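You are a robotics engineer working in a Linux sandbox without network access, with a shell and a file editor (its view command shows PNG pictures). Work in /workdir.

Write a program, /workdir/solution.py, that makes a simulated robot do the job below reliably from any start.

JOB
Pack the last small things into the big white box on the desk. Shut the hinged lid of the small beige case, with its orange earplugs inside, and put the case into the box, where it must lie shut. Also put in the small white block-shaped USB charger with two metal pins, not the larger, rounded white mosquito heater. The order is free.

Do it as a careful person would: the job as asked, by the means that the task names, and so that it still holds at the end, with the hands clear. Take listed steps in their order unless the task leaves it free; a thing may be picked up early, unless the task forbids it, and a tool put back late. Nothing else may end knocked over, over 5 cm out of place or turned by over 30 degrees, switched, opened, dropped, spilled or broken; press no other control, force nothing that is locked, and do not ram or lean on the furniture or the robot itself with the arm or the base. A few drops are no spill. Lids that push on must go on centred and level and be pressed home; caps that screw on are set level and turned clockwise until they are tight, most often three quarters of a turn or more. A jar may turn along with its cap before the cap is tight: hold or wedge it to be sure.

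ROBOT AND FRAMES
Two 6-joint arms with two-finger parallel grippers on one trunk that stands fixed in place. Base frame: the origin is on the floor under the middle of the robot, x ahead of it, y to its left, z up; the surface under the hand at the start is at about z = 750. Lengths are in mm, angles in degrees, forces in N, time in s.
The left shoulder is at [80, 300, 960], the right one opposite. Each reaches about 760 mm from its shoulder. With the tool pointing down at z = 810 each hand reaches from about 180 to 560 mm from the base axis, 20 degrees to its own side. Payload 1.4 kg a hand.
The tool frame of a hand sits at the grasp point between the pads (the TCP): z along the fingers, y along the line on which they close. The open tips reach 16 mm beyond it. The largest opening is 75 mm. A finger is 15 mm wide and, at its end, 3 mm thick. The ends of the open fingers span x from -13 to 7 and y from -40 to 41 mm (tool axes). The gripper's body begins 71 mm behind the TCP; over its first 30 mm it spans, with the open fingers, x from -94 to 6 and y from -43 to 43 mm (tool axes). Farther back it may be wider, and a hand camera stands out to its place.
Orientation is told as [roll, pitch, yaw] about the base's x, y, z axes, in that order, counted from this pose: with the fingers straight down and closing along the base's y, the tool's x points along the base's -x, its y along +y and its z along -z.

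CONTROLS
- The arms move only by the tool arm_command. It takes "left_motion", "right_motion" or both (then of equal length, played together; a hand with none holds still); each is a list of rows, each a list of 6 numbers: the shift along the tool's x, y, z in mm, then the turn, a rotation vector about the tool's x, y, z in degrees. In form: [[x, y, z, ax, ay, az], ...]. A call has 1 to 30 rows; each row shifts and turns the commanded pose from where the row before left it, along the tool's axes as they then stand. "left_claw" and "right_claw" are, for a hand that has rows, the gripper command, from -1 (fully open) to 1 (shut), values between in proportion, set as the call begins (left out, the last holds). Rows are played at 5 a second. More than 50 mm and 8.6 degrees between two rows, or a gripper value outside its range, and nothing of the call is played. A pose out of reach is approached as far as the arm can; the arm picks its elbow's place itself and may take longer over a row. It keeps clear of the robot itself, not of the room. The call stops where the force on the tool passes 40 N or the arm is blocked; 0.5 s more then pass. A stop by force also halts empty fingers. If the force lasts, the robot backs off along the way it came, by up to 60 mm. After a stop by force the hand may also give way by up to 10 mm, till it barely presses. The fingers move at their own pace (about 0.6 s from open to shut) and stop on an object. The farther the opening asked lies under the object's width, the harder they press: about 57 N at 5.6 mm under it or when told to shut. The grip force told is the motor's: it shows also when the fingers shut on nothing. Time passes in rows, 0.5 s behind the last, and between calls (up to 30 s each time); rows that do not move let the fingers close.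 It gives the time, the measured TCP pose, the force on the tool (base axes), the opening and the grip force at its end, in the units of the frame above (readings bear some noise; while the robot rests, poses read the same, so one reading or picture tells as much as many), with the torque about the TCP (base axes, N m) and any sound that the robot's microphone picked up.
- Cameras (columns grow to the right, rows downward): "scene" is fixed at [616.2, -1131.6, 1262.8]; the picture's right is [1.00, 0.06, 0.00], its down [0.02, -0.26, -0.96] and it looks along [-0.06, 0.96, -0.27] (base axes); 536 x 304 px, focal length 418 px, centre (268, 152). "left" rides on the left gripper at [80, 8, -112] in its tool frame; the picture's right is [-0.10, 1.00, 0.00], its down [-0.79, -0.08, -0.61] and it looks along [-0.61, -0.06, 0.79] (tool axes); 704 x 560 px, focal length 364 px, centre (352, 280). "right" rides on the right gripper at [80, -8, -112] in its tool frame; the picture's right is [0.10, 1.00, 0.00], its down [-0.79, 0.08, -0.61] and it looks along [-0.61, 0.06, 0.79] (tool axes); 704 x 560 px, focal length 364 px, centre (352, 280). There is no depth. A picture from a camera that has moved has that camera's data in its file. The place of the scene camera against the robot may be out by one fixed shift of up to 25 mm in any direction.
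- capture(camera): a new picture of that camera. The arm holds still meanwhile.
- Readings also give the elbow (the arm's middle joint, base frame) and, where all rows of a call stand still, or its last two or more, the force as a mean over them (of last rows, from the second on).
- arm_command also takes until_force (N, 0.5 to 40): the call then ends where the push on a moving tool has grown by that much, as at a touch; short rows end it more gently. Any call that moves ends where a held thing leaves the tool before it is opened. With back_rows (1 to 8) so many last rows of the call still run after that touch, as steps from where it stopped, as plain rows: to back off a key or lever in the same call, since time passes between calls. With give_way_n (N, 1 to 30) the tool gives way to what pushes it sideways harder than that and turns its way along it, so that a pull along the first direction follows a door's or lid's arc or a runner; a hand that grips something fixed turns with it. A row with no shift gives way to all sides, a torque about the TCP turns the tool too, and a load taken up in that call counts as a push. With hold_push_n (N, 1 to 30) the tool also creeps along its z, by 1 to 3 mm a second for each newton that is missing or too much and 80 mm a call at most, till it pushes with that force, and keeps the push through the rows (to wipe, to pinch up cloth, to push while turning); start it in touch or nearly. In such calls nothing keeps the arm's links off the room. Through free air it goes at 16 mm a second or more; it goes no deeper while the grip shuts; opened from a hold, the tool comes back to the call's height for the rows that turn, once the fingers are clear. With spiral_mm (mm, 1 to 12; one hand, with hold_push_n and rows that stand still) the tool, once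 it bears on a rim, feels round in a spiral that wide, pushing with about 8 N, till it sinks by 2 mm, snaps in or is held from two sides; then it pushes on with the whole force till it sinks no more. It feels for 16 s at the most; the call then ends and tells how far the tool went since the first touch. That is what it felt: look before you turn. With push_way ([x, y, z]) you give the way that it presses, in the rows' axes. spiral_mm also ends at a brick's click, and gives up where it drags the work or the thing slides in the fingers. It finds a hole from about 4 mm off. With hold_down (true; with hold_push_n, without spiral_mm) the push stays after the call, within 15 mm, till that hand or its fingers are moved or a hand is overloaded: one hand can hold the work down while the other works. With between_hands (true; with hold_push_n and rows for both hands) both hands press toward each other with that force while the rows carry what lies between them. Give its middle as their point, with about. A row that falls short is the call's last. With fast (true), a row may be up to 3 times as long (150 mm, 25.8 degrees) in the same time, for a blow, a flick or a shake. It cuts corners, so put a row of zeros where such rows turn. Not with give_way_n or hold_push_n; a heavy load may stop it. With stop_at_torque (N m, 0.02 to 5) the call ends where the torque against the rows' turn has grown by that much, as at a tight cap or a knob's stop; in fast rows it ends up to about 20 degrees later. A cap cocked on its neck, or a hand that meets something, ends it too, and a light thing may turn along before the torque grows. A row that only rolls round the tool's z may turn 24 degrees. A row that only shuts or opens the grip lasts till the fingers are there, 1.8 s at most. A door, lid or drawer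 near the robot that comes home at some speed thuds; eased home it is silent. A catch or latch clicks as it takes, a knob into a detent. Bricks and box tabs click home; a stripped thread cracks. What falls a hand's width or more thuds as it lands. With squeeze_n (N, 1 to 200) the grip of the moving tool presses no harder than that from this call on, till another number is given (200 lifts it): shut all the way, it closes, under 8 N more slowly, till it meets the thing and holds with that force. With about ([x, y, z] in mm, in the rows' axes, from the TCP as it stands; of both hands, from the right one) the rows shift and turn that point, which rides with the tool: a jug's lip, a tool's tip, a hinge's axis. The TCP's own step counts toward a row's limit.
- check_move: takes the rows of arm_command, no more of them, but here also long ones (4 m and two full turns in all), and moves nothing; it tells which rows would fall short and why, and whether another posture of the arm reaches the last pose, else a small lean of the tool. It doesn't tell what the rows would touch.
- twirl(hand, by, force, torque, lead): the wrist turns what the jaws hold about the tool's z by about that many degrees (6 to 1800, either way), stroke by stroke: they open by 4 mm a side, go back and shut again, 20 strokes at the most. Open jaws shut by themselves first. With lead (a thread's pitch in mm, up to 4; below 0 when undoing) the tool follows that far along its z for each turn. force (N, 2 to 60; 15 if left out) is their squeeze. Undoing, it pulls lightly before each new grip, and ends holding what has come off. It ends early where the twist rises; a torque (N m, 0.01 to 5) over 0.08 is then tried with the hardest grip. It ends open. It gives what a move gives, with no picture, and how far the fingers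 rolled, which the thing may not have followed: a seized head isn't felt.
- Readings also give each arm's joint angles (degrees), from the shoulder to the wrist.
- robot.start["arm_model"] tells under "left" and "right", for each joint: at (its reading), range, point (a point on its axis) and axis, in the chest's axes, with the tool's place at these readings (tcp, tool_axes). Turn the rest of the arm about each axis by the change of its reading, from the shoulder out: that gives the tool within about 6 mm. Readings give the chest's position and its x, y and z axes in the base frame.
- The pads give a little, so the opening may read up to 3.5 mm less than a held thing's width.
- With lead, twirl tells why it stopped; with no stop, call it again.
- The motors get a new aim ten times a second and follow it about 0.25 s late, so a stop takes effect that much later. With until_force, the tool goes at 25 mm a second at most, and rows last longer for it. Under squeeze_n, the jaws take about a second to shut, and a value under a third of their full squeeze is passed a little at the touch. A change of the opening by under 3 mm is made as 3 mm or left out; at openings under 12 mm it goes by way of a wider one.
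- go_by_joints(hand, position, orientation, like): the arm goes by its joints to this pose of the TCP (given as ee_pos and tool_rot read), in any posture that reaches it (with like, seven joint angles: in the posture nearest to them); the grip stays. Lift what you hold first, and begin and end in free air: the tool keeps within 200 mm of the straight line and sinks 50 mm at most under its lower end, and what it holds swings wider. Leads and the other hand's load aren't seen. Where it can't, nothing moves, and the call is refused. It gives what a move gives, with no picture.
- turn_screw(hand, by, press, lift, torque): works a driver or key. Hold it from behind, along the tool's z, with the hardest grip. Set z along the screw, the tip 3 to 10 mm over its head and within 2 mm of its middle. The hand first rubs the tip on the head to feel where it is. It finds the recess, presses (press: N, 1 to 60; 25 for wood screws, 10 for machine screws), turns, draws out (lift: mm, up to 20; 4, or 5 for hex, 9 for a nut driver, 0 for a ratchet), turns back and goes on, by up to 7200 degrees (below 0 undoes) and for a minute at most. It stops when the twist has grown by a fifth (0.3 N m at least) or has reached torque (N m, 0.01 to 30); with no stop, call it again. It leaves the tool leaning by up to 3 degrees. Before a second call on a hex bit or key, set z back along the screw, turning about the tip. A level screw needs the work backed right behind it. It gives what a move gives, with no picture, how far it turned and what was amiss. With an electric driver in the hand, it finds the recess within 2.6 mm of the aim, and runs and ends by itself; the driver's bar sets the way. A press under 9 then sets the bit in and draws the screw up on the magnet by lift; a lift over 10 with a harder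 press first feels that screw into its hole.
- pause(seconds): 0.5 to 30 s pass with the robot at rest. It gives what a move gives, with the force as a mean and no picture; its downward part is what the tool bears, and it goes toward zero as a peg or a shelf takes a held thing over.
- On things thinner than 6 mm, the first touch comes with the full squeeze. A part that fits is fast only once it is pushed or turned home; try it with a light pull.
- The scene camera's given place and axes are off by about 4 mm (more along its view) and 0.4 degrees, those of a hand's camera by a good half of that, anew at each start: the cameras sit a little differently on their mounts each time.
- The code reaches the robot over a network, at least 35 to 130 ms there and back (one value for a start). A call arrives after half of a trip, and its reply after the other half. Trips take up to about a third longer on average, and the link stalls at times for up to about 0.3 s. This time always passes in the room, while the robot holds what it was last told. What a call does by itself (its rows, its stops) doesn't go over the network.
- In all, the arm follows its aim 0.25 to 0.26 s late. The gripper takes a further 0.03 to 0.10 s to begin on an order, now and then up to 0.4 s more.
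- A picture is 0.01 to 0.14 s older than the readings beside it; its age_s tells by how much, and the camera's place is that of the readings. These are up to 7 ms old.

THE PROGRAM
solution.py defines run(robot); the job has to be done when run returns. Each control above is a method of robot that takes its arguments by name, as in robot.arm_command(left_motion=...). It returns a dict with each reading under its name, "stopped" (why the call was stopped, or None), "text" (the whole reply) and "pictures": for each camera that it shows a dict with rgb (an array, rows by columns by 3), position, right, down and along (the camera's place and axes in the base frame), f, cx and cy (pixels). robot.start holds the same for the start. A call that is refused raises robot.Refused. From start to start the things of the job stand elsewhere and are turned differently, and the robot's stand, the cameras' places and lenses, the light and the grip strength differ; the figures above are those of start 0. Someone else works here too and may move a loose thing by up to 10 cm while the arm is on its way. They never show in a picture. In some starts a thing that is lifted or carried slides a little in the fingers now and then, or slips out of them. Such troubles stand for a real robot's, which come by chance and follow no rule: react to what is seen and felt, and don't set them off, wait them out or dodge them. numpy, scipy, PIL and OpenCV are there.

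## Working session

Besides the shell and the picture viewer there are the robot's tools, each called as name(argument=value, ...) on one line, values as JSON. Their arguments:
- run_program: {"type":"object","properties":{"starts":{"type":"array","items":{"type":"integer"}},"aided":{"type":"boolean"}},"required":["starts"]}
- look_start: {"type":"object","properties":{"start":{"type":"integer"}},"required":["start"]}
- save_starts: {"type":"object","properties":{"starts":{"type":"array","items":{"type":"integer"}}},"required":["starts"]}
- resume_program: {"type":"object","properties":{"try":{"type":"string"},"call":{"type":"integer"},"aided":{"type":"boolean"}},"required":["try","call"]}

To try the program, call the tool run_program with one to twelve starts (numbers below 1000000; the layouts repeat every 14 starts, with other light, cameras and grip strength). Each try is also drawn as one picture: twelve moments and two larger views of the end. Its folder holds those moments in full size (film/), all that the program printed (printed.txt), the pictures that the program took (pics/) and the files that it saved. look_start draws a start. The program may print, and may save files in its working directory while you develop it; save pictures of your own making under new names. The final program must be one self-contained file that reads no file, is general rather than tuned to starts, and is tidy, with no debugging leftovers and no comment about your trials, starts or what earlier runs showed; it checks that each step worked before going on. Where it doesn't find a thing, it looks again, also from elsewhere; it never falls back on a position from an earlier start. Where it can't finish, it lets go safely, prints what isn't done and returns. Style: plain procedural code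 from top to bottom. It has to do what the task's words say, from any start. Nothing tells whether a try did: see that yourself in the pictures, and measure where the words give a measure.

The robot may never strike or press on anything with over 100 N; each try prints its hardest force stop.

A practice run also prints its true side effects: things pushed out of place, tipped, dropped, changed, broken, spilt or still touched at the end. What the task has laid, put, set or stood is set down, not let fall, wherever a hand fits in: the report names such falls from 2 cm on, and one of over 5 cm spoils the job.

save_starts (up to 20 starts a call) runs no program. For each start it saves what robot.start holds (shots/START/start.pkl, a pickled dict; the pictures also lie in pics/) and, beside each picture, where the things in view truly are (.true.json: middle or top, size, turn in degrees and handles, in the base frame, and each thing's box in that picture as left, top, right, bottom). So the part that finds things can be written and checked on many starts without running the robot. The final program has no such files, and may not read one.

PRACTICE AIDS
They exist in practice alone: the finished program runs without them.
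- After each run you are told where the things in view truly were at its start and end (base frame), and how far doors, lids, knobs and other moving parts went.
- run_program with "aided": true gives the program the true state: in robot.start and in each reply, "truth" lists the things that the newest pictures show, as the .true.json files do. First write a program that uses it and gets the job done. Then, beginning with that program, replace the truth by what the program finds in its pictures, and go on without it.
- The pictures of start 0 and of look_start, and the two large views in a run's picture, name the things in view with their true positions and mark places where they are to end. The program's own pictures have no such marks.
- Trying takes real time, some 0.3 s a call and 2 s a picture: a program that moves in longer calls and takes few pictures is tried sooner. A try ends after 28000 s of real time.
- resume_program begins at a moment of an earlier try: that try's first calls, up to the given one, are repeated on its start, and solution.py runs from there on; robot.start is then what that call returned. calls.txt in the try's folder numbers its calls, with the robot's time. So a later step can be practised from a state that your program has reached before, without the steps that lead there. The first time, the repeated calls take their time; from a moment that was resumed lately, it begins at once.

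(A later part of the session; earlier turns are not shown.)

```bash
cd /workdir; cat src/p3_things.py src/p4_motion.py
```

```text
# ---------------------------------------------------------------- the case and the charger

def rounded_block(size, corner, top, foot):
    """Points on the surface of a block that stands on the origin and has rounded edges."""
    points = []
    for radius, height, sense in ((top, size[2] - top, 1), (foot, foot, -1)):
        for rise in np.radians([0, 30, 60, 90]):
            out = max(corner - radius * (1 - np.cos(rise)), 0)
            for k, (sx, sy) in enumerate(((1, 1), (-1, 1), (-1, -1), (1, -1))):
                for a in np.radians([0, 30, 60, 90]) + k * np.pi / 2:
                    points.append([sx * (size[0] / 2 - corner) + out * np.cos(a),
                                   sy * (size[1] / 2 - corner) + out * np.sin(a),
                                   height + sense * radius * np.sin(rise)])
    return np.array(points)


TRAY_POINTS = rounded_block(TRAY, 7.5, 7, 8)
LID_POINTS = rounded_block(LID, 4, 1.5, 1.5) + [0.5, 0, TRAY[2] + 0.5] - HINGE
SIZES = {"case": (TRAY[0], TRAY[1], TRAY[2] + LID[2]), "charger": BLOCK,
         "upright charger": (BLOCK[2], BLOCK[1], BLOCK[0])}
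BLOCK_POINTS = {shape: rounded_block(SIZES[shape], 3, 3, 3) for shape in ("charger", "upright charger")}


def bodies_of(shape, state):
    """The convex parts of a thing at state (x, y, yaw, lid angle, height). The hinge is on the +x side."""
    origin, axes = on_desk(state[:3])
    if shape == "case":
        parts = [TRAY_POINTS, LID_POINTS @ turn((0, 1, 0), state[3]).T + HINGE]
    else:
        parts = [BLOCK_POINTS[shape]]
    return np.array(parts) @ axes.T + origin + state[4] * UP


def trace_thing(view, camera, shape, state, reach):
    """Finds the step from wood to pale along a thing's outline.

    Gives rows of (part, two model points, share between them, normal, offset), the number of
    outline samples that were in view, and the number of all of them.
    """
    pixels = project(view, camera, bodies_of(shape, state)).astype(np.float32)
    hulls = [cv2.convexHull(part, returnPoints=False)[:, 0] for part in pixels]
    offsets = np.arange(-reach, reach + 0.1, 0.5)
    marks, shown, whole = [np.zeros((0, 7))], 0, 0
    for k, hull in enumerate(hulls):
        corners = pixels[k, hull]
        sides = np.roll(corners, -1, 0) - corners
        lengths = np.linalg.norm(sides, axis=1) + 1e-6
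        ends = np.r_[0, np.cumsum(lengths)]
        run = np.linspace(0, ends[-1], 80, endpoint=False)
        side = np.searchsorted(ends, run, "right") - 1
        share = (run - ends[side]) / lengths[side]
        at = corners[side] + share[:, None] * sides[side]
        normal = np.c_[-sides[side, 1], sides[side, 0]] / lengths[side, None]
        outer = np.ones(len(run), bool)
        if len(hulls) > 1:
            other = pixels[1 - k, hulls[1 - k]]
            outer = np.array([cv2.pointPolygonTest(other, (float(u), float(v)), True) < -1 for u, v in at])
        usable = outer & (sample(view["clear"], at) > 0.99)
        whole, shown = whole + outer.sum(), shown + usable.sum()
        grid = at[:, None] + offsets[:, None] * normal[:, None]
        step = sample(view["pale"], grid + normal[:, None]) - sample(view["pale"], grid - normal[:, None])
        step = np.maximum(step, 0) * sample(view["clear"], grid)
        best = (step * (1 - 0.4 * (offsets / reach) ** 2)).argmax(1)
        weight = np.maximum(step - 0.6 * step[np.arange(len(best)), best][:, None], 0)
        weight = weight * (np.abs(offsets - offsets[best][:, None]) <= 2) + 1e-9
        edge = at + ((weight @ offsets) / weight.sum(1))[:, None] * normal
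        usable &= sample(view["blue"], edge + 2.5 * normal) - sample(view["blue"], edge - 2.5 * normal) > 0.12
        marks.append(np.c_[np.full(len(run), k), hull[side], np.roll(hull, -1)[side], share, normal,
                           (edge * normal).sum(1)][usable])
    return np.concatenate(marks), shown, whole


def outline_errors(view, camera, shape, state, marks):
    pixels = project(view, camera, bodies_of(shape, state))
    part, a, b = marks[:, :3].T.astype(int)
    share = marks[:, 3:4]
    return ((pixels[part, a] * (1 - share) + pixels[part, b] * share) * marks[:, 4:6]).sum(1) - marks[:, 6]


def fit_thing(view, camera, shape, start):
    """Fits a thing's outline to the picture; its score is the share of the outline that is met."""
    def errors(x):
        return np.r_[outline_errors(view, camera, shape, x, marks), (x - start) / [15, 15, 15, 30, 0.4],
                     x[3] - np.clip(x[3], -3, 118)]

    state = start
    scale = max(1.0, 0.5 * view["f"] / np.linalg.norm(on_desk(state[:3])[0] - camera[0]))
    for reach in (7, 4, 3, 2):
        marks, shown, whole = trace_thing(view, camera, shape, state, reach * scale)
        if len(marks) < 20:
            return {"shape": shape, "state": state, "score": 0.0}
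        state = least_squares(errors, state, loss="cauchy", f_scale=reach * scale / 2.5, max_nfev=12).x
    met = (np.abs(errors(state)[:len(marks)]) < scale).sum()
    return {"shape": shape, "state": state, "score": met / max(shown, 0.8 * whole) * (abs(state[4]) < 12)}


def desk_point(view, camera, pixel, height):
    ray = np.r_[(pixel - view["centre"]) / view["f"], 1] @ camera[1]
    return camera[0] + ray * (DESK + height - camera[0][2]) / min(ray[2], -1e-3)


def guess_things(view, camera, blob):
    """For each shape, the states whose silhouettes overlap a blob best."""
    rows, columns = np.nonzero(blob)
    middle = np.array([columns.mean(), rows.mean()])
    window = np.s_[max(rows.min() - 60, 0):rows.max() + 60, max(columns.min() - 60, 0):columns.max() + 60]
    corner = np.array([window[1].start, window[0].start])
    blob, clear = blob[window], view["clear"][window] > 0
    guesses = []
    for shape, lids, sweep in (("case", (0,), 180), ("case", (30, 60, 100), 360), ("charger", (0,), 180),
                               ("upright charger", (0,), 90)):
        tries = []
        for lid in lids:
            for yaw in range(0, sweep, 15):
                state = np.r_[desk_point(view, camera, middle, 13)[:2], yaw, lid, 0]
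                for _ in range(2):
                    mask = np.zeros(blob.shape, np.uint8)
                    for part in project(view, camera, bodies_of(shape, state)) - corner:
                        cv2.fillConvexPoly(mask, cv2.convexHull(np.int32(np.rint(np.clip(part, -5000, 5000)))), 1)
                    mask = (mask > 0) & clear
                    overlap = (mask & blob).sum() / (mask | blob).sum()
                    if mask.any():
                        centroid = np.argwhere(mask).mean(0)[::-1] + corner
                        state[:2] += (desk_point(view, camera, middle, 13) - desk_point(view, camera, centroid, 13))[:2]
                tries.append((overlap, state))
        tries.sort(key=lambda item: -item[0])
        guesses += [(overlap, shape, state) for overlap, state in tries[:3] if overlap > 0.55]
    return guesses


def find_things(arm, view):
    """The case and the charger, as far as this view shows them on the desk outside the box."""
    camera = camera_of(arm, view)
    origin, axes = on_desk(arm["boxes"][-1])
    box = np.concatenate([CORNERS * BOX / 2, CORNERS * BOX / 2 + BOX[2] * UP])
    box = np.linspace(box[:, None], box[None], 9).reshape(-1, 3) @ axes.T + origin
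    box = box[(box - camera[0]) @ camera[1][2] > 20]
    view["clear"] = view["free"] * ~cover(view, camera, [box] if len(box) else [], 4)
    blue = np.where((view["clear"] > 0) & (view["rgb"][..., 1] > 18), view["blue"], view["wood"])
    blue = cv2.GaussianBlur(np.float32(np.maximum(blue, view["wood"])), (0, 0), 1)
    pale = np.uint8(cv2.morphologyEx(blue, cv2.MORPH_TOPHAT, np.ones((141, 141), np.uint8)) > 0.27)
    pale = cv2.morphologyEx(pale, cv2.MORPH_OPEN, np.ones((3, 3), np.uint8))
    pale = cv2.morphologyEx(pale, cv2.MORPH_CLOSE, cv2.getStructuringElement(cv2.MORPH_ELLIPSE, (9, 9)))
    found = {}
    for contour in cv2.findContours(pale, cv2.RETR_EXTERNAL, cv2.CHAIN_APPROX_NONE)[0]:
        point = desk_point(view, camera, contour[:, 0].mean(0), 13)
        depth = (point - camera[0]) @ camera[1][2]
        if not (200 < point[0] < 800 and abs(point[1]) < 550
                and 450 < cv2.contourArea(contour) * (depth / view["f"]) ** 2 < 7000):
            continue
        blob = cv2.drawContours(np.zeros_like(pale), [contour], 0, 1, -1)
        around = cv2.dilate(blob, np.ones((11, 11), np.uint8)) > blob
        on_wood = (view["clear"][around] > 0) & (view["blue"][around] < view["wood"] + 0.35)
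        if on_wood.mean() < 0.72:
            continue
        fits = [dict(fit_thing(view, camera, shape, state), overlap=overlap)
                for overlap, shape, state in guess_things(view, camera, blob > 0)]
        log("  blob", np.round(point[:2]), [(f["shape"][:4], round(float(f["overlap"]), 2), round(float(f["score"]), 2)) for f in sorted(fits, key=lambda f: -f["score"])[:4]])  #D
        if fits:
            best = max(fits, key=lambda fit: fit["score"] + 0.5 * fit["overlap"])
            name = best["shape"].split()[-1]
            if best["score"] > max(0.6, found.get(name, {}).get("score", 0)):
                found[name] = best
    return found


# ---------------------------------------------------------------- moving

FRICTION = np.array([0.12, 0.8, 0.35, 0.25, 0.25, 0.25])  # how far each joint trails its aim
STAND = (180, 830)  # the front and the top of the robot's own foot
FINGERTIP = np.array([-2.0, 0.0, 11.0])
BODY_SPHERES = ([(-44, 0, z, 29) for z in range(-100, -200, -8)]
                + [(x, y, z, 4) for x in (2, -20, -44, -68, -90) for y in np.linspace(-39, 39, 7) for z in (-70, -84)])


def spheres_of(arm, width):
    """Spheres (x, y, z, radius) in the tool frame that cover the hand, its camera and its load."""
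    spheres = list(BODY_SPHERES)
    for side in (-1, 1):
        for t in np.linspace(0, 1, 7):
            spheres += [(-2 - back * t, side * (width / 2 + 12 * t), 11 - 70 * t, 5 + 6 * t) for back in (2, 55)]
    spheres += [(x, arm["side"] * (x + 44) / 15.5, -118, 4) for x in range(-15, 80, 3)]
    spheres.append((86, arm["side"] * 8, -120, 17))
    if arm["load"] is not None:
        spheres += [(*point, 4) for point in arm["load"]]
    return np.array(spheres, float)


def to_box(arm, points):
    origin, axes = on_desk(arm["boxes"][-1])
    return (points - origin) @ axes


def wall_distance(arm, points):
    local = to_box(arm, points)
    beyond = np.abs(local[..., :2]) - (BOX[:2] - WALL) / 2
    aside = np.linalg.norm(np.maximum(beyond, 0), axis=-1) + np.minimum(beyond.max(-1), 0)
    return np.hypot(np.maximum(np.abs(aside) - WALL / 2, 0), np.maximum(local[..., 2] - BOX[2], 0))


def sphere_gaps(arm, q, width, ignore=None):
    """How far each sphere of the arm stays from the box's walls and the things; the desk counts as 12 mm lower."""
    p, R, points = true_chain(arm, q, arm["cal"])[:3]
    spheres = spheres_of(arm, width)
    forearm = [points[..., 2, :] * (1 - t) + points[..., 3, :] * t for t in (0.4, 0.6, 0.8, 1.0)]
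    centres = np.concatenate([p[..., None, :] + spheres[:, :3] @ flip(R), np.stack(forearm, -2), points[..., 4:, :]], -2)
    distance = np.minimum(centres[..., 2] - DESK + 12, np.maximum(centres[..., 0] - STAND[0], centres[..., 2] - STAND[1]))
    if arm["boxes"]:
        distance = np.minimum(distance, wall_distance(arm, centres))
    for name, thing in arm["things"].items():
        if name != ignore:
            body = bodies_of(thing["shape"], thing["state"]).reshape(-1, 3)
            aside = np.linalg.norm(centres[..., :2] - body[:, :2].mean(0), axis=-1) - 38
            distance = np.minimum(distance, np.hypot(np.maximum(aside, 0),
                                                     np.maximum(centres[..., 2] - body[:, 2].max(), 0)))
    return distance - np.r_[spheres[:, 3], [38] * 6]


def clearance(arm, q, width, ignore=None):
    return sphere_gaps(arm, q, width, ignore).min(-1)


def command(arm, rows, width=None, **options):
    options[arm["hand"] + "_motion"] = rows
    if width is not None:
        options[arm["hand"] + "_claw"] = float(np.clip(1 - width / 37.5, -1, 1))
    arm["reply"] = arm["robot"].arm_command(**options)
    trace(arm)  #D
    return not arm["reply"]["stopped"]


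def set_grip(arm, width, **options):
    return command(arm, [[0.0] * 6] * 4, width, **options)


def send(arm, waypoints, width=None, step=30.0, rest=1):
    """Leads the commanded pose through joint angles. False if the robot stopped on the way."""
    aims = [arm["aim"]]
    for aim in np.clip(waypoints, *(arm["range"] + [-1.8, 1.8]).T):
        p, R = chain(arm, np.array([aims[-1], aim]))[:2]
        count = max(np.linalg.norm(p[1] - p[0]) / step, np.linalg.norm(rotation_vector(R[0].T @ R[1])) / 7,
                    np.abs(aim - aims[-1]).max() / 7)
        aims += list(np.linspace(aims[-1], aim, int(count) + 2)[1:])
    p, R = chain(arm, np.array(aims))[:2]
    rows = np.c_[apply(flip(R[:-1]), np.diff(p, axis=0)), rotation_vector(flip(R[:-1]) @ R[1:])]
    if np.linalg.norm(rows[:, :3], axis=1).max() > 49 or np.linalg.norm(rows[:, 3:], axis=1).max() > 8.5:
        return send(arm, aims[1:], width, step, rest)
    rows = rows.tolist() + [[0.0] * 6] * rest
    arm["aim"] = aims[-1]
    for first in range(0, len(rows), 30):
        if not command(arm, rows[first:first + 30], width):
            arm["goal"] = arm["aim"] = joints(arm)
            arm["slack"] = arm["offset"] = np.zeros(6)
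            return False
    return True


def play(arm, path, **options):
    """Moves through joint angles, with each joint aimed ahead by what its friction holds it back."""
    anchor, aims = arm["goal"], []
    for q in path:
        moving = np.abs(q - anchor) > 0.15
        arm["slack"] = np.where(moving, np.sign(q - anchor), arm["slack"])
        anchor = np.where(moving, q, anchor)
        aims.append(q + arm["offset"] + FRICTION * arm["slack"])
    arm["goal"] = path[-1]
    return send(arm, aims, **options)


def settle(arm, tolerance=2.5):
    """Makes up, in free air, for what the soft joints fell short of their goal. Tells whether they got near."""
    p, R = true_chain(arm, arm["goal"], arm["cal"])[:2]
    for attempt in range(5):
        miss, step = joint_step(arm, joints(arm), p, R, 30)
        log("  settle", np.round(hand_pose(arm)[0] - p, 1), np.round(miss, 1), np.round(step, 1), arm["slack"], np.round(arm["offset"], 1))  #D
        if miss < tolerance + 0.3 * attempt or attempt == 4:
            break
        reverses = (np.abs(step) > 0.15) & (step * arm["slack"] <= 0)
        aim = arm["aim"] + step + reverses * np.sign(step) * FRICTION * [1, 1.2, 0.5, 0.5, 0.5, 0.5]
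        arm["slack"] = np.where(reverses, np.sign(step), arm["slack"])
        arm["offset"] = aim - arm["goal"] - FRICTION * arm["slack"]
        if not send(arm, np.linspace(arm["aim"], aim, 3)[1:]):
            return False
    return miss < tolerance + 3.5


def travel(arm, goal, width=None, ignore=None):
    """Goes to joint angles by way of a hop that is high enough to clear the box and the things."""
    start, best = joints(arm), (-np.inf, None)
    widest = max(grip_width(arm), width or 0)
    for hop in (0, 3, 6, 10, 15, 22):
        corners = np.array([start, start - [0, hop, 0, 0, 0, 0], goal - [0, hop, 0, 0, 0, 0], goal])
        path = np.concatenate([np.linspace(a, b, int(np.abs(b - a).max()) + 2) for a, b in zip(corners, corners[1:])])
        gaps = clearance(arm, path, widest, ignore)
        run = np.r_[0, np.cumsum(np.linalg.norm(np.diff(chain(arm, path)[0], axis=0), axis=1))]
        wanted = np.minimum(np.minimum(gaps[0] + 0.2 * run, gaps[-1] + 0.2 * (run[-1] - run)) - 3, 30)
        best = max(best, ((gaps - wanted).min(), corners, gaps.min()), key=lambda option: option[0])
        if best[0] >= 0:
            break
    log(" travel hop", hop, np.round(best[0]), np.round(best[2]), np.round(true_chain(arm, goal, arm["cal"])[0]))  #D
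    if best[0] < 0 and best[2] < 3:
        return False
    expected = start + FRICTION * arm["slack"]
    if joint_step(arm, expected, *true_chain(arm, arm["aim"], arm["cal"])[:2], 2)[0] > 9:
        log(" REBASE", np.round(arm["aim"] - expected, 1))  #D
        arm["aim"] = expected
    arm["offset"] = np.zeros(6)
    corners = best[1] if np.any(best[1][1] != start) else best[1][[0, 3]]
    easing = [goal + (corners[-2] - goal) * min(share, limit / (np.abs(corners[-2] - goal).max() + 1e-6))
              for share, limit in ((0.3, 3.0), (0.1, 1.0))]
    return play(arm, list(corners[1:-1]) + easing + [goal], width=width,
                step=40.0 if arm["load"] is None else 30.0, rest=2)


def lift_clear(arm, height=60.0):
    """Raises the hand straight up."""
    p, R = hand_pose(arm)
    path, reached = solve(arm, p + np.linspace(0, height, 5)[1:, None] * UP, R, joints(arm))
    return play(arm, path if reached.all() else [joints(arm) - [0, height / 9, 0, 0, 0, 0]], step=20.0)


# ---------------------------------------------------------------- looking

# Places of the right hand (x, y, z, heading, lean, roll) that show the desk from different sides.
SURVEY = [(450, -120, 1000, 0, 32, 0), (440, 10, 990, -5, 32, 0), (500, -60, 990, -50, 15, 25),
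          (500, -90, 980, 0, 41, 0), (480, -200, 990, 85, 0, -25), (450, -300, 990, 35, 30, 0),
          (400, -220, 1000, 15, 20, 0)]
SEARCH = [(380, -100, 980, 15, 10, 0), (380, 50, 970, 30, 20, 0), (440, 20, 970, 65, 25, 0),
          (380, -330, 980, -15, 10, 0), (300, -150, 960, 0, 0, 0)]


def look(arm):
    """Takes a picture, learns from the box in it, and notes the things that it shows."""
    view = make_view(arm, arm["robot"].capture(camera=arm["hand"])["pictures"][arm["hand"]])
    view["box seen"] = learn(arm, view)
    view["things"] = find_things(arm, view) if arm["boxes"] else {}
    arm["things"].update(view["things"])
    trace_view(arm, view)  #D
    return view


def look_from(arm, place):
    x, y, z, heading, lean, roll = np.multiply(place, [1, -arm["side"], 1, -arm["side"], 1, -arm["side"]])
    q, reached = solve(arm, np.array([x, y, z], float), tool_axes(heading, lean, roll))
    if reached and clearance(arm, q, 75) > 30 and travel(arm, q, 0 if arm["load"] is None else None):
        look(arm)


def survey(arm):
    """Looks at the desk from all sides, until enough views of the box agree."""
    arm["mount"] = make_view(arm, arm["robot"].start["pictures"][arm["hand"]])["mount"]
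    for count, place in enumerate(SURVEY + SEARCH + SURVEY):
        if count >= len(SURVEY) and len(arm["views"]) >= 5:
            break
        look_from(arm, place)
    return len(arm["views"]) >= 5


def bearing(arm, point):
    """The heading from the shoulder to a point."""
    return np.degrees(np.arctan2(*(point[:2] - arm["points"][0, :2])[::-1]))


def aim_camera(arm, target, distance, heading, lean=20):
    """Joint angles that show the target clear of the fingers and the walls, near the wished heading."""
    headings, leans, rolls, spans, asides = np.array(np.meshgrid(
        np.arange(-135, 136, 15), [0, 10, 20, 30, 40], [-42, -20, 0, 20, 42], [1, 1.3], [-0.4, 0, 0.4])).reshape(5, -1)
    R = tool_axes(headings, leans, rolls)
    rays = np.c_[asides, np.full(len(R), -0.45), np.ones(len(R))] @ arm["mount"][1]
    eyes = target - distance * spans[:, None] * apply(R, rays / np.linalg.norm(rays, axis=1)[:, None])
    sight = wall_distance(arm, np.linspace(target, eyes, 25)).min(0)
    cost = (np.abs(wrap(headings - heading)) / 30 + np.abs(leans - lean) / 20 + np.abs(rolls) / 18 + 3 * spans
            + 3 * np.abs(asides) + np.maximum(40 - sight, 0) / 4)
    order = [k for k in cost.argsort() if sight[k] > 10]
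    for first in range(0, len(order), 200):
        batch = order[first:first + 200]
        q, reached = solve(arm, eyes[batch] - R[batch] @ arm["mount"][0], R[batch])
        usable = reached & (clearance(arm, q, 40) > 20)
        if usable.any():
            return q[usable.argmax()]
    return None


def look_at(arm, target, distance, heading, lean=20):
    q = aim_camera(arm, target, distance, heading, lean)
    return look(arm) if q is not None and travel(arm, q, 0) else None


def examine(arm, name, heading=None):
    """A fresh, close look at a thing; where it is gone, the desk is searched for it."""
    places = list(SEARCH + SURVEY)
    for attempt in range(8):
        while name not in arm["things"] and places:
            look_from(arm, places.pop(0))
        if name not in arm["things"]:
            return None
        known = arm["things"][name]
        target = np.r_[known["state"][:2], DESK + 15]
        wish = bearing(arm, target) if heading is None else heading
        for distance, aside in ((215, 0), (330, 0), (300, 60), (300, -60)):
            view = look_at(arm, target, distance, wish + aside + 20 * attempt * (-1) ** attempt, 15)
            if view and name in view["things"]:
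                thing = view["things"][name]
                if np.linalg.norm(thing["state"][:2] - target[:2]) < 30:
                    return thing
                break
        else:
            del arm["things"][name]
    return None
```

```bash
cd /workdir; cat src/p5_task.py src/debug.py build.py lg.sh dev.py
```

```text
# ---------------------------------------------------------------- shutting the lid

def is_shut(case):
    return case["state"][3] < 7


def plan_lid(arm, case):
    """A path of the shut fingertips that comes down behind the lid and follows it round its hinge.

    Fingers that overhang the open lid would press on its edge and jam it, so they lean
    along the hinge or away from the lid where the arm can reach that.
    """
    origin, axes = on_desk(case["state"][:3])
    lid = case["state"][3]
    angles = np.radians(np.r_[lid, np.linspace(lid, 0, int(lid / 14) + 2), 0])
    above = np.r_[np.interp(lid, [30, 90], [20, 32]), [11] * (len(angles) - 2), 2]
    radius = np.interp(np.degrees(angles), [75, 110], [30, 26])
    arc = np.c_[above * np.sin(angles) - radius * np.cos(angles), 0 * angles,
                above * np.cos(angles) + radius * np.sin(angles)]
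    arc[0, 2] = max(arc[0, 2], arc[1, 2])
    tips = (HINGE + arc) @ axes.T + origin + case["state"][4] * UP
    tips = np.r_[[np.r_[tips[0, :2], DESK + 85]], tips]
    turns, leans, rolls = np.array(np.meshgrid(np.arange(-180, 180, 15), [10, 20, 30, 40], [-15, 0, 15])).reshape(3, -1)
    R = tool_axes(case["state"][2] + turns, leans, rolls)[:, None]
    q, reached = solve(arm, tips - R @ FINGERTIP, R)
    overhang = np.degrees(np.arcsin(R[:, 0, :, 2] @ axes[:, 0]))
    cost = (np.maximum(overhang, 0) / 5 * (lid > 70) + leans / 20 + np.abs(rolls) / 15
            + np.maximum(40 - q[..., 2].min(1), 0) / 10)
    cost[~reached.all(1) | (clearance(arm, q, 0, "case").min(1) < 8)] = np.inf
    best = cost.argmin()
    log(" lid plan", turns[best], leans[best], rolls[best], np.round(overhang[best]), np.round(cost[best], 1))  #D
    return q[best] if np.isfinite(cost[best]) else None


def shut_lid(arm, case):
    path = plan_lid(arm, case)
    if path is None or not (travel(arm, path[0], 0) and settle(arm, 4)):
        return False
    if play(arm, path[1:2], step=12.0) and settle(arm, 3.5):
        for q in path[2:]:  #D
            play(arm, [q], step=8.0)  #D
        play(arm, path[-1:], step=8.0, rest=2)
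    lift_clear(arm, 50)
    return True


# ---------------------------------------------------------------- picking up

PLACING_LEAN = 41


def plan_grip(arm, thing):
    """Joint angles from above a thing down to a grip across it, and the width of that grip.

    The hand leans as it will in the box, so that the thing arrives there level.
    """
    size, state = SIZES[thing["shape"]], thing["state"]
    sides = [0, 180] if thing["shape"] == "charger" else [0, 180, 90, -90]
    turns, leans = np.array(np.meshgrid(sides, [41, 35, 28, 20, 10, 0, -10, -20])).reshape(2, -1)
    widths = np.where(turns % 180 == 0, size[1], size[0])
    R = tool_axes(state[2] + turns, leans)[:, None]
    pad = np.r_[state[:2], DESK + np.clip(state[4], -4, 5) + size[2] - 5.5]
    q, reached = solve(arm, pad + np.array([50, 32, 16, 0])[:, None] * UP - R @ np.array([-2.0, 0, 7]), R)
    name = thing["shape"].split()[-1]
    gaps = np.array([clearance(arm, path, min(width + 26, 75), name).min() for path, width in zip(q, widths)])
    cost = (PLACING_LEAN - leans) / 10 + (turns % 180 != 0) * 1.5 + np.maximum(12 - gaps, 0) / 3
    cost[~reached.all(1) | (gaps < 4)] = np.inf
    best = cost.argmin()
    log(" grip plan", turns[best], leans[best], np.round(cost[best], 1), np.round(gaps[best]))  #D
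    return (q[best], widths[best]) if np.isfinite(cost[best]) else None


def holds(arm):
    return arm["load"] is not None and abs(grip_width(arm) - arm["held width"]) < 7


def pick_up(arm, name, thing):
    for _ in range(3):
        plan = plan_grip(arm, thing)
        if plan is None or not travel(arm, plan[0][0], min(plan[1] + 26, 75)):
            return False
        before, thing = thing, look(arm)["things"].get(name)
        if thing is None or (name == "case" and not is_shut(thing)):
            return False
        if (np.linalg.norm(thing["state"][:2] - before["state"][:2]) < 12
                and abs(wrap(thing["state"][2] - before["state"][2], 180)) < 12):
            break
    else:
        return False
    plan = plan_grip(arm, thing)
    if plan is None:
        return False
    path, width = plan
    if not (travel(arm, path[1], min(width + 26, 75), name) and settle(arm)
            and play(arm, path[2:], step=10.0) and settle(arm)):
        lift_clear(arm)
        return False
    set_grip(arm, 0, squeeze_n=35)
    set_grip(arm, 0)
    p, R = hand_pose(arm)
    origin, axes = on_desk(thing["state"][:3])
    size = np.add(SIZES[thing["shape"]], [2 * PIN_LENGTH * (thing["shape"] == "charger"), 0, 0])
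    block = np.mgrid[-0.5:0.6:0.5, -0.5:0.6:0.5, 0:2].reshape(3, -1).T * size
    arm["load"] = (block @ axes.T + origin + thing["state"][4] * UP - p) @ R
    arm["held width"], arm["way back"] = width - 1.5, path
    if holds(arm):
        del arm["things"][name]
        if play(arm, path[-2::-1], step=15.0) and holds(arm):
            return True
        let_go(arm)
        return False
    arm["load"] = None
    set_grip(arm, min(grip_width(arm) + 25, 75))
    lift_clear(arm)
    return False


def let_go(arm):
    """Sets what the hand still holds back on the desk where it came from."""
    if arm["load"] is not None and grip_width(arm) > 10:
        path = arm["way back"]
        if travel(arm, path[0]) and settle(arm):
            play(arm, path[1:], step=10.0)
        set_grip(arm, min(grip_width(arm) + 20, 75))
        arm["load"] = None
        lift_clear(arm)
    arm["load"] = None


# ---------------------------------------------------------------- setting down in the box

def near_wall(arm):
    """The middle of the foot of the wall that faces the robot, its inward heading and its length."""
    box = arm["boxes"][-1]
    k = int(np.round(wrap(-box[2]) / 90)) % 4
    heading = wrap(box[2] + 90 * k)
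    return on_desk(box)[0] - turn(UP, heading)[:, 0] * BOX[k % 2] / 2, heading, BOX[1 - k % 2]


def plan_spot(arm, width, taken):
    """Joint angles of the lowest pose inside the box that keeps off the walls and the spots taken.

    The hand dips in with the near wall between its body and its camera.
    """
    foot, heading, length = near_wall(arm)
    frame = turn(UP, heading)

    def limits(q):
        p, R = true_chain(arm, q, arm["cal"])[:2]
        depth, along, _ = (p - foot) @ frame
        apart = [np.linalg.norm(to_box(arm, p)[:2] - spot[:2]) - 52 for spot in taken]
        return np.r_[sphere_gaps(arm, q, width) - 4, depth - 55, length / 2 - 45 - abs(along),
                     100 * (0.12 - R[2, 1]), 100 * (0.12 + R[2, 1]), apart]

    seeds = []
    for along in sorted(np.arange(62 - length / 2, length / 2 - 60, 15), key=lambda y: -arm["side"] * y):
        leans = np.arange(40, 66, 3)
        q = solve(arm, foot + np.c_[32 + leans, along + 0 * leans, 25 + leans] @ frame.T, tool_axes(heading, leans))[0]
        seeds += [seed for seed in q if limits(seed).min() > -1][:1]
    options = []
    for seed in seeds[:3]:
        fit = minimize(lambda q: true_chain(arm, q, arm["cal"])[0][2] / 10, seed, method="SLSQP", bounds=arm["range"],
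                       constraints={"type": "ineq", "fun": limits}, options={"maxiter": 60, "ftol": 1e-3})
        if limits(fit.x).min() > -0.5 and 10 * fit.fun < DESK + 85:
            options.append(fit)
    return min(options, key=lambda fit: fit.fun).x if options else None


def shifted(arm, q, changes):
    """Joint angles for the pose at q moved by (inward, up, more lean), and whether they reach it."""
    changes = np.asarray(changes, float)
    p, R = true_chain(arm, q, arm["cal"])[:2]
    frame = turn(UP, near_wall(arm)[1])
    return solve(arm, p + changes[..., :2] @ frame.T[[0, 2]], turn(frame[:, 1], -changes[..., 2]) @ R, q)


def plan_entry(arm, width, taken):
    """Joint angles from over the rim down to the spot, each as far from the walls as it can be."""
    path = [plan_spot(arm, width, taken)]
    if path[0] is None:
        return None
    for rise in (10, 10, 12, 16, 20, 20, 20, 16):
        changes = np.array(np.meshgrid([0, -1.5, 1.5, 3, -4, -8], rise, [0, -1, 1, 2.5])).reshape(3, -1).T
        q, reached = shifted(arm, path[0], changes)
        merit = np.minimum(clearance(arm, q, width), 12) - 0.1 * np.abs(changes[:, 0]) - 0.3 * np.abs(changes[:, 2])
        best = np.where(reached, merit, -99).argmax()
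        if not reached[best] or merit[best] < 2:
            return None
        path.insert(0, q[best])


def put_in_box(arm, taken):
    """Carries the load into the box and sets it down. Gives the spot, or None if it didn't get there."""
    width = min(grip_width(arm) + 10, 75)
    for attempt in range(4):
        path, stand, seen = plan_entry(arm, width, taken), len(arm["boxes"]), False
        if path is None:
            return None
        # The rim is measured afresh from a little way before it and from right above it.
        for change in ((-120 - 15 * attempt, 50, -6), (-30, 20, 0)):
            if not (travel(arm, shifted(arm, path[0], change)[0]) and holds(arm)):
                return None
            seen = look(arm)["box seen"] or seen
            if len(arm["boxes"]) != stand:
                break
        if seen and len(arm["boxes"]) == stand:
            break
    else:
        return None
    path = plan_entry(arm, width, taken)
    if path is None or not (travel(arm, path[0]) and settle(arm) and holds(arm)):
        return None
    log(" entry", np.round(true_chain(arm, path, arm["cal"])[0], 1).tolist(), np.round(clearance(arm, path, width), 1))  #D
    depth = 0
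    for stage in (2, 4, 6, 7, 8):
        moved = play(arm, path[depth + 1:stage + 1], step=10.0)
        depth = stage
        if not moved or not holds(arm):
            break
        if stage < 7:
            settle(arm)
        elif hand_pose(arm)[0][2] > true_chain(arm, path[stage], arm["cal"])[0][2] + 5:
            break
    spot = to_box(arm, hand_pose(arm)[0])
    log(" down", depth, np.round(hand_pose(arm)[0], 1), np.round(clearance(arm, joints(arm), width), 1))  #D
    set_grip(arm, width)
    arm["load"] = None
    play(arm, path[depth - 1::-1], step=12.0)
    return spot


# ---------------------------------------------------------------- the job

def pack(arm, name, taken):
    """Gets one thing into the box, trying again after whatever goes wrong on the way."""
    heading = None
    for _ in range(9):
        thing = examine(arm, name, heading)
        if thing is None:
            return False
        if name == "case" and not is_shut(thing):
            shut_lid(arm, thing)
            arm["things"][name] = dict(thing, state=thing["state"] * [1, 1, 1, 0, 1])
            heading = bearing(arm, thing["state"])
            heading += wrap(thing["state"][2] + 90 - heading, 180)
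        elif pick_up(arm, name, thing):
            spot = put_in_box(arm, taken)
            if spot is not None:
                taken.append(spot)
                look_at(arm, on_desk(arm["boxes"][-1])[0] + on_desk(arm["boxes"][-1])[1] @ (spot * [1, 1, 0] + 25 * UP), 260, 120, 0)  #D
                return True
            let_go(arm)
    return False


def run(robot):
    todo, taken, reply = ["case", "charger"], [], robot.start
    for hand in ("right",):
        arm = new_arm(robot, hand, reply)
        if survey(arm):
            todo = [name for name in todo if not pack(arm, name, taken)]
        travel(arm, arm["home"], 75)
        reply = arm["reply"]
        if not todo:
            break
    print("Not done:", todo)


import pickle, time
np.set_printoptions(precision=1, suppress=True, linewidth=200)
LOG = open("log.txt", "w")
DUMP = []
def log(*a):
    print(*a, file=LOG); LOG.flush()
def truth_of(r):
    o = ""
    for t in r.get("truth", []):
        n = t["name"]
        if "lid" in n and "case" in n: o += " lid %.0f" % t["now"]
        elif "beige" in n or "usb charger" in n or "big white" in n:
            o += " %s %s y%.0f t%.0f" % (n.split()[-1], "%.0f,%.0f,%.0f" % tuple(t["centre"]), t["yaw"], t["tilt"])
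    return o
KNOWN = ("stopped", "text", "time_s", "truth", "pictures", "chest", "left", "right")
def trace(arm):
    r = arm["reply"]; h = arm["hand"]
    extra = {k: v for k, v in r.items() if not k.startswith(KNOWN)}
    DUMP.append(("move", h, arm["aim"], {k: v for k, v in r.items() if k not in ("text", "pictures")}))
    log("   >%d t%.0f" % (len(DUMP), r["time_s"]), np.round(hand_pose(arm)[0], 1), "F", np.round(r[h + "_wrist_force"]), "w", r[h + "_grip_width"], r[h + "_grip_force"], truth_of(r), extra or "", r["stopped"] or "")
    if r["stopped"]: print("t%.0f" % r["time_s"], r["stopped"][:150])
def trace_view(arm, view):
    DUMP.append(("look", arm["hand"], arm["cal"], list(arm["boxes"]), view["things"], arm["load"]))
    log("   @%d LOOK" % len(DUMP), view["box seen"], {n: (t["shape"][:4], np.round(t["state"], 1), round(float(t["score"]), 2)) for n, t in view["things"].items()})
main = run
def run(robot):
    try:
        main(robot)
    finally:
        pickle.dump(({k: v for k, v in robot.start.items() if k != "pictures"}, DUMP), open("dump.pkl", "wb"))
import sys,re
from dev import source
s=source()
if len(sys.argv)>1 and sys.argv[1]=='final':
    s=''.join(l for l in s.splitlines(True) if not l.rstrip().endswith('#D'))
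else:
    s+=open('/workdir/src/debug.py').read()
    for f in sys.argv[1:]: s+=open(f).read()
open('/workdir/solution.py','w').write(s)
compile(s,'solution.py','exec')
#!/bin/bash
grep -v '^  box\|^  cost\|^  blob' $1/log.txt | sed 's/charger 500,-130,763 y-89 t90//; s/box 736,-13,812 y-91 t0//; s/array(//g; s/, dtype[^)]*)//; s/  */ /g' | cut -c1-${2:-170}
"""offline loader of the parts"""
import glob,types,pickle,re,numpy as np
np.set_printoptions(precision=1,suppress=True,linewidth=200)
def source(): return ''.join(open(f).read() for f in sorted(glob.glob('/workdir/src/p*.py')))
def module(verbose=True):
    m=types.ModuleType('m');exec(compile(source(),'/tmp/all.py','exec'),m.__dict__);open('/tmp/all.py','w').write(source())
    m.log=print if verbose else (lambda *a:None)
    return m
def fake(st): return types.SimpleNamespace(start=st)
```

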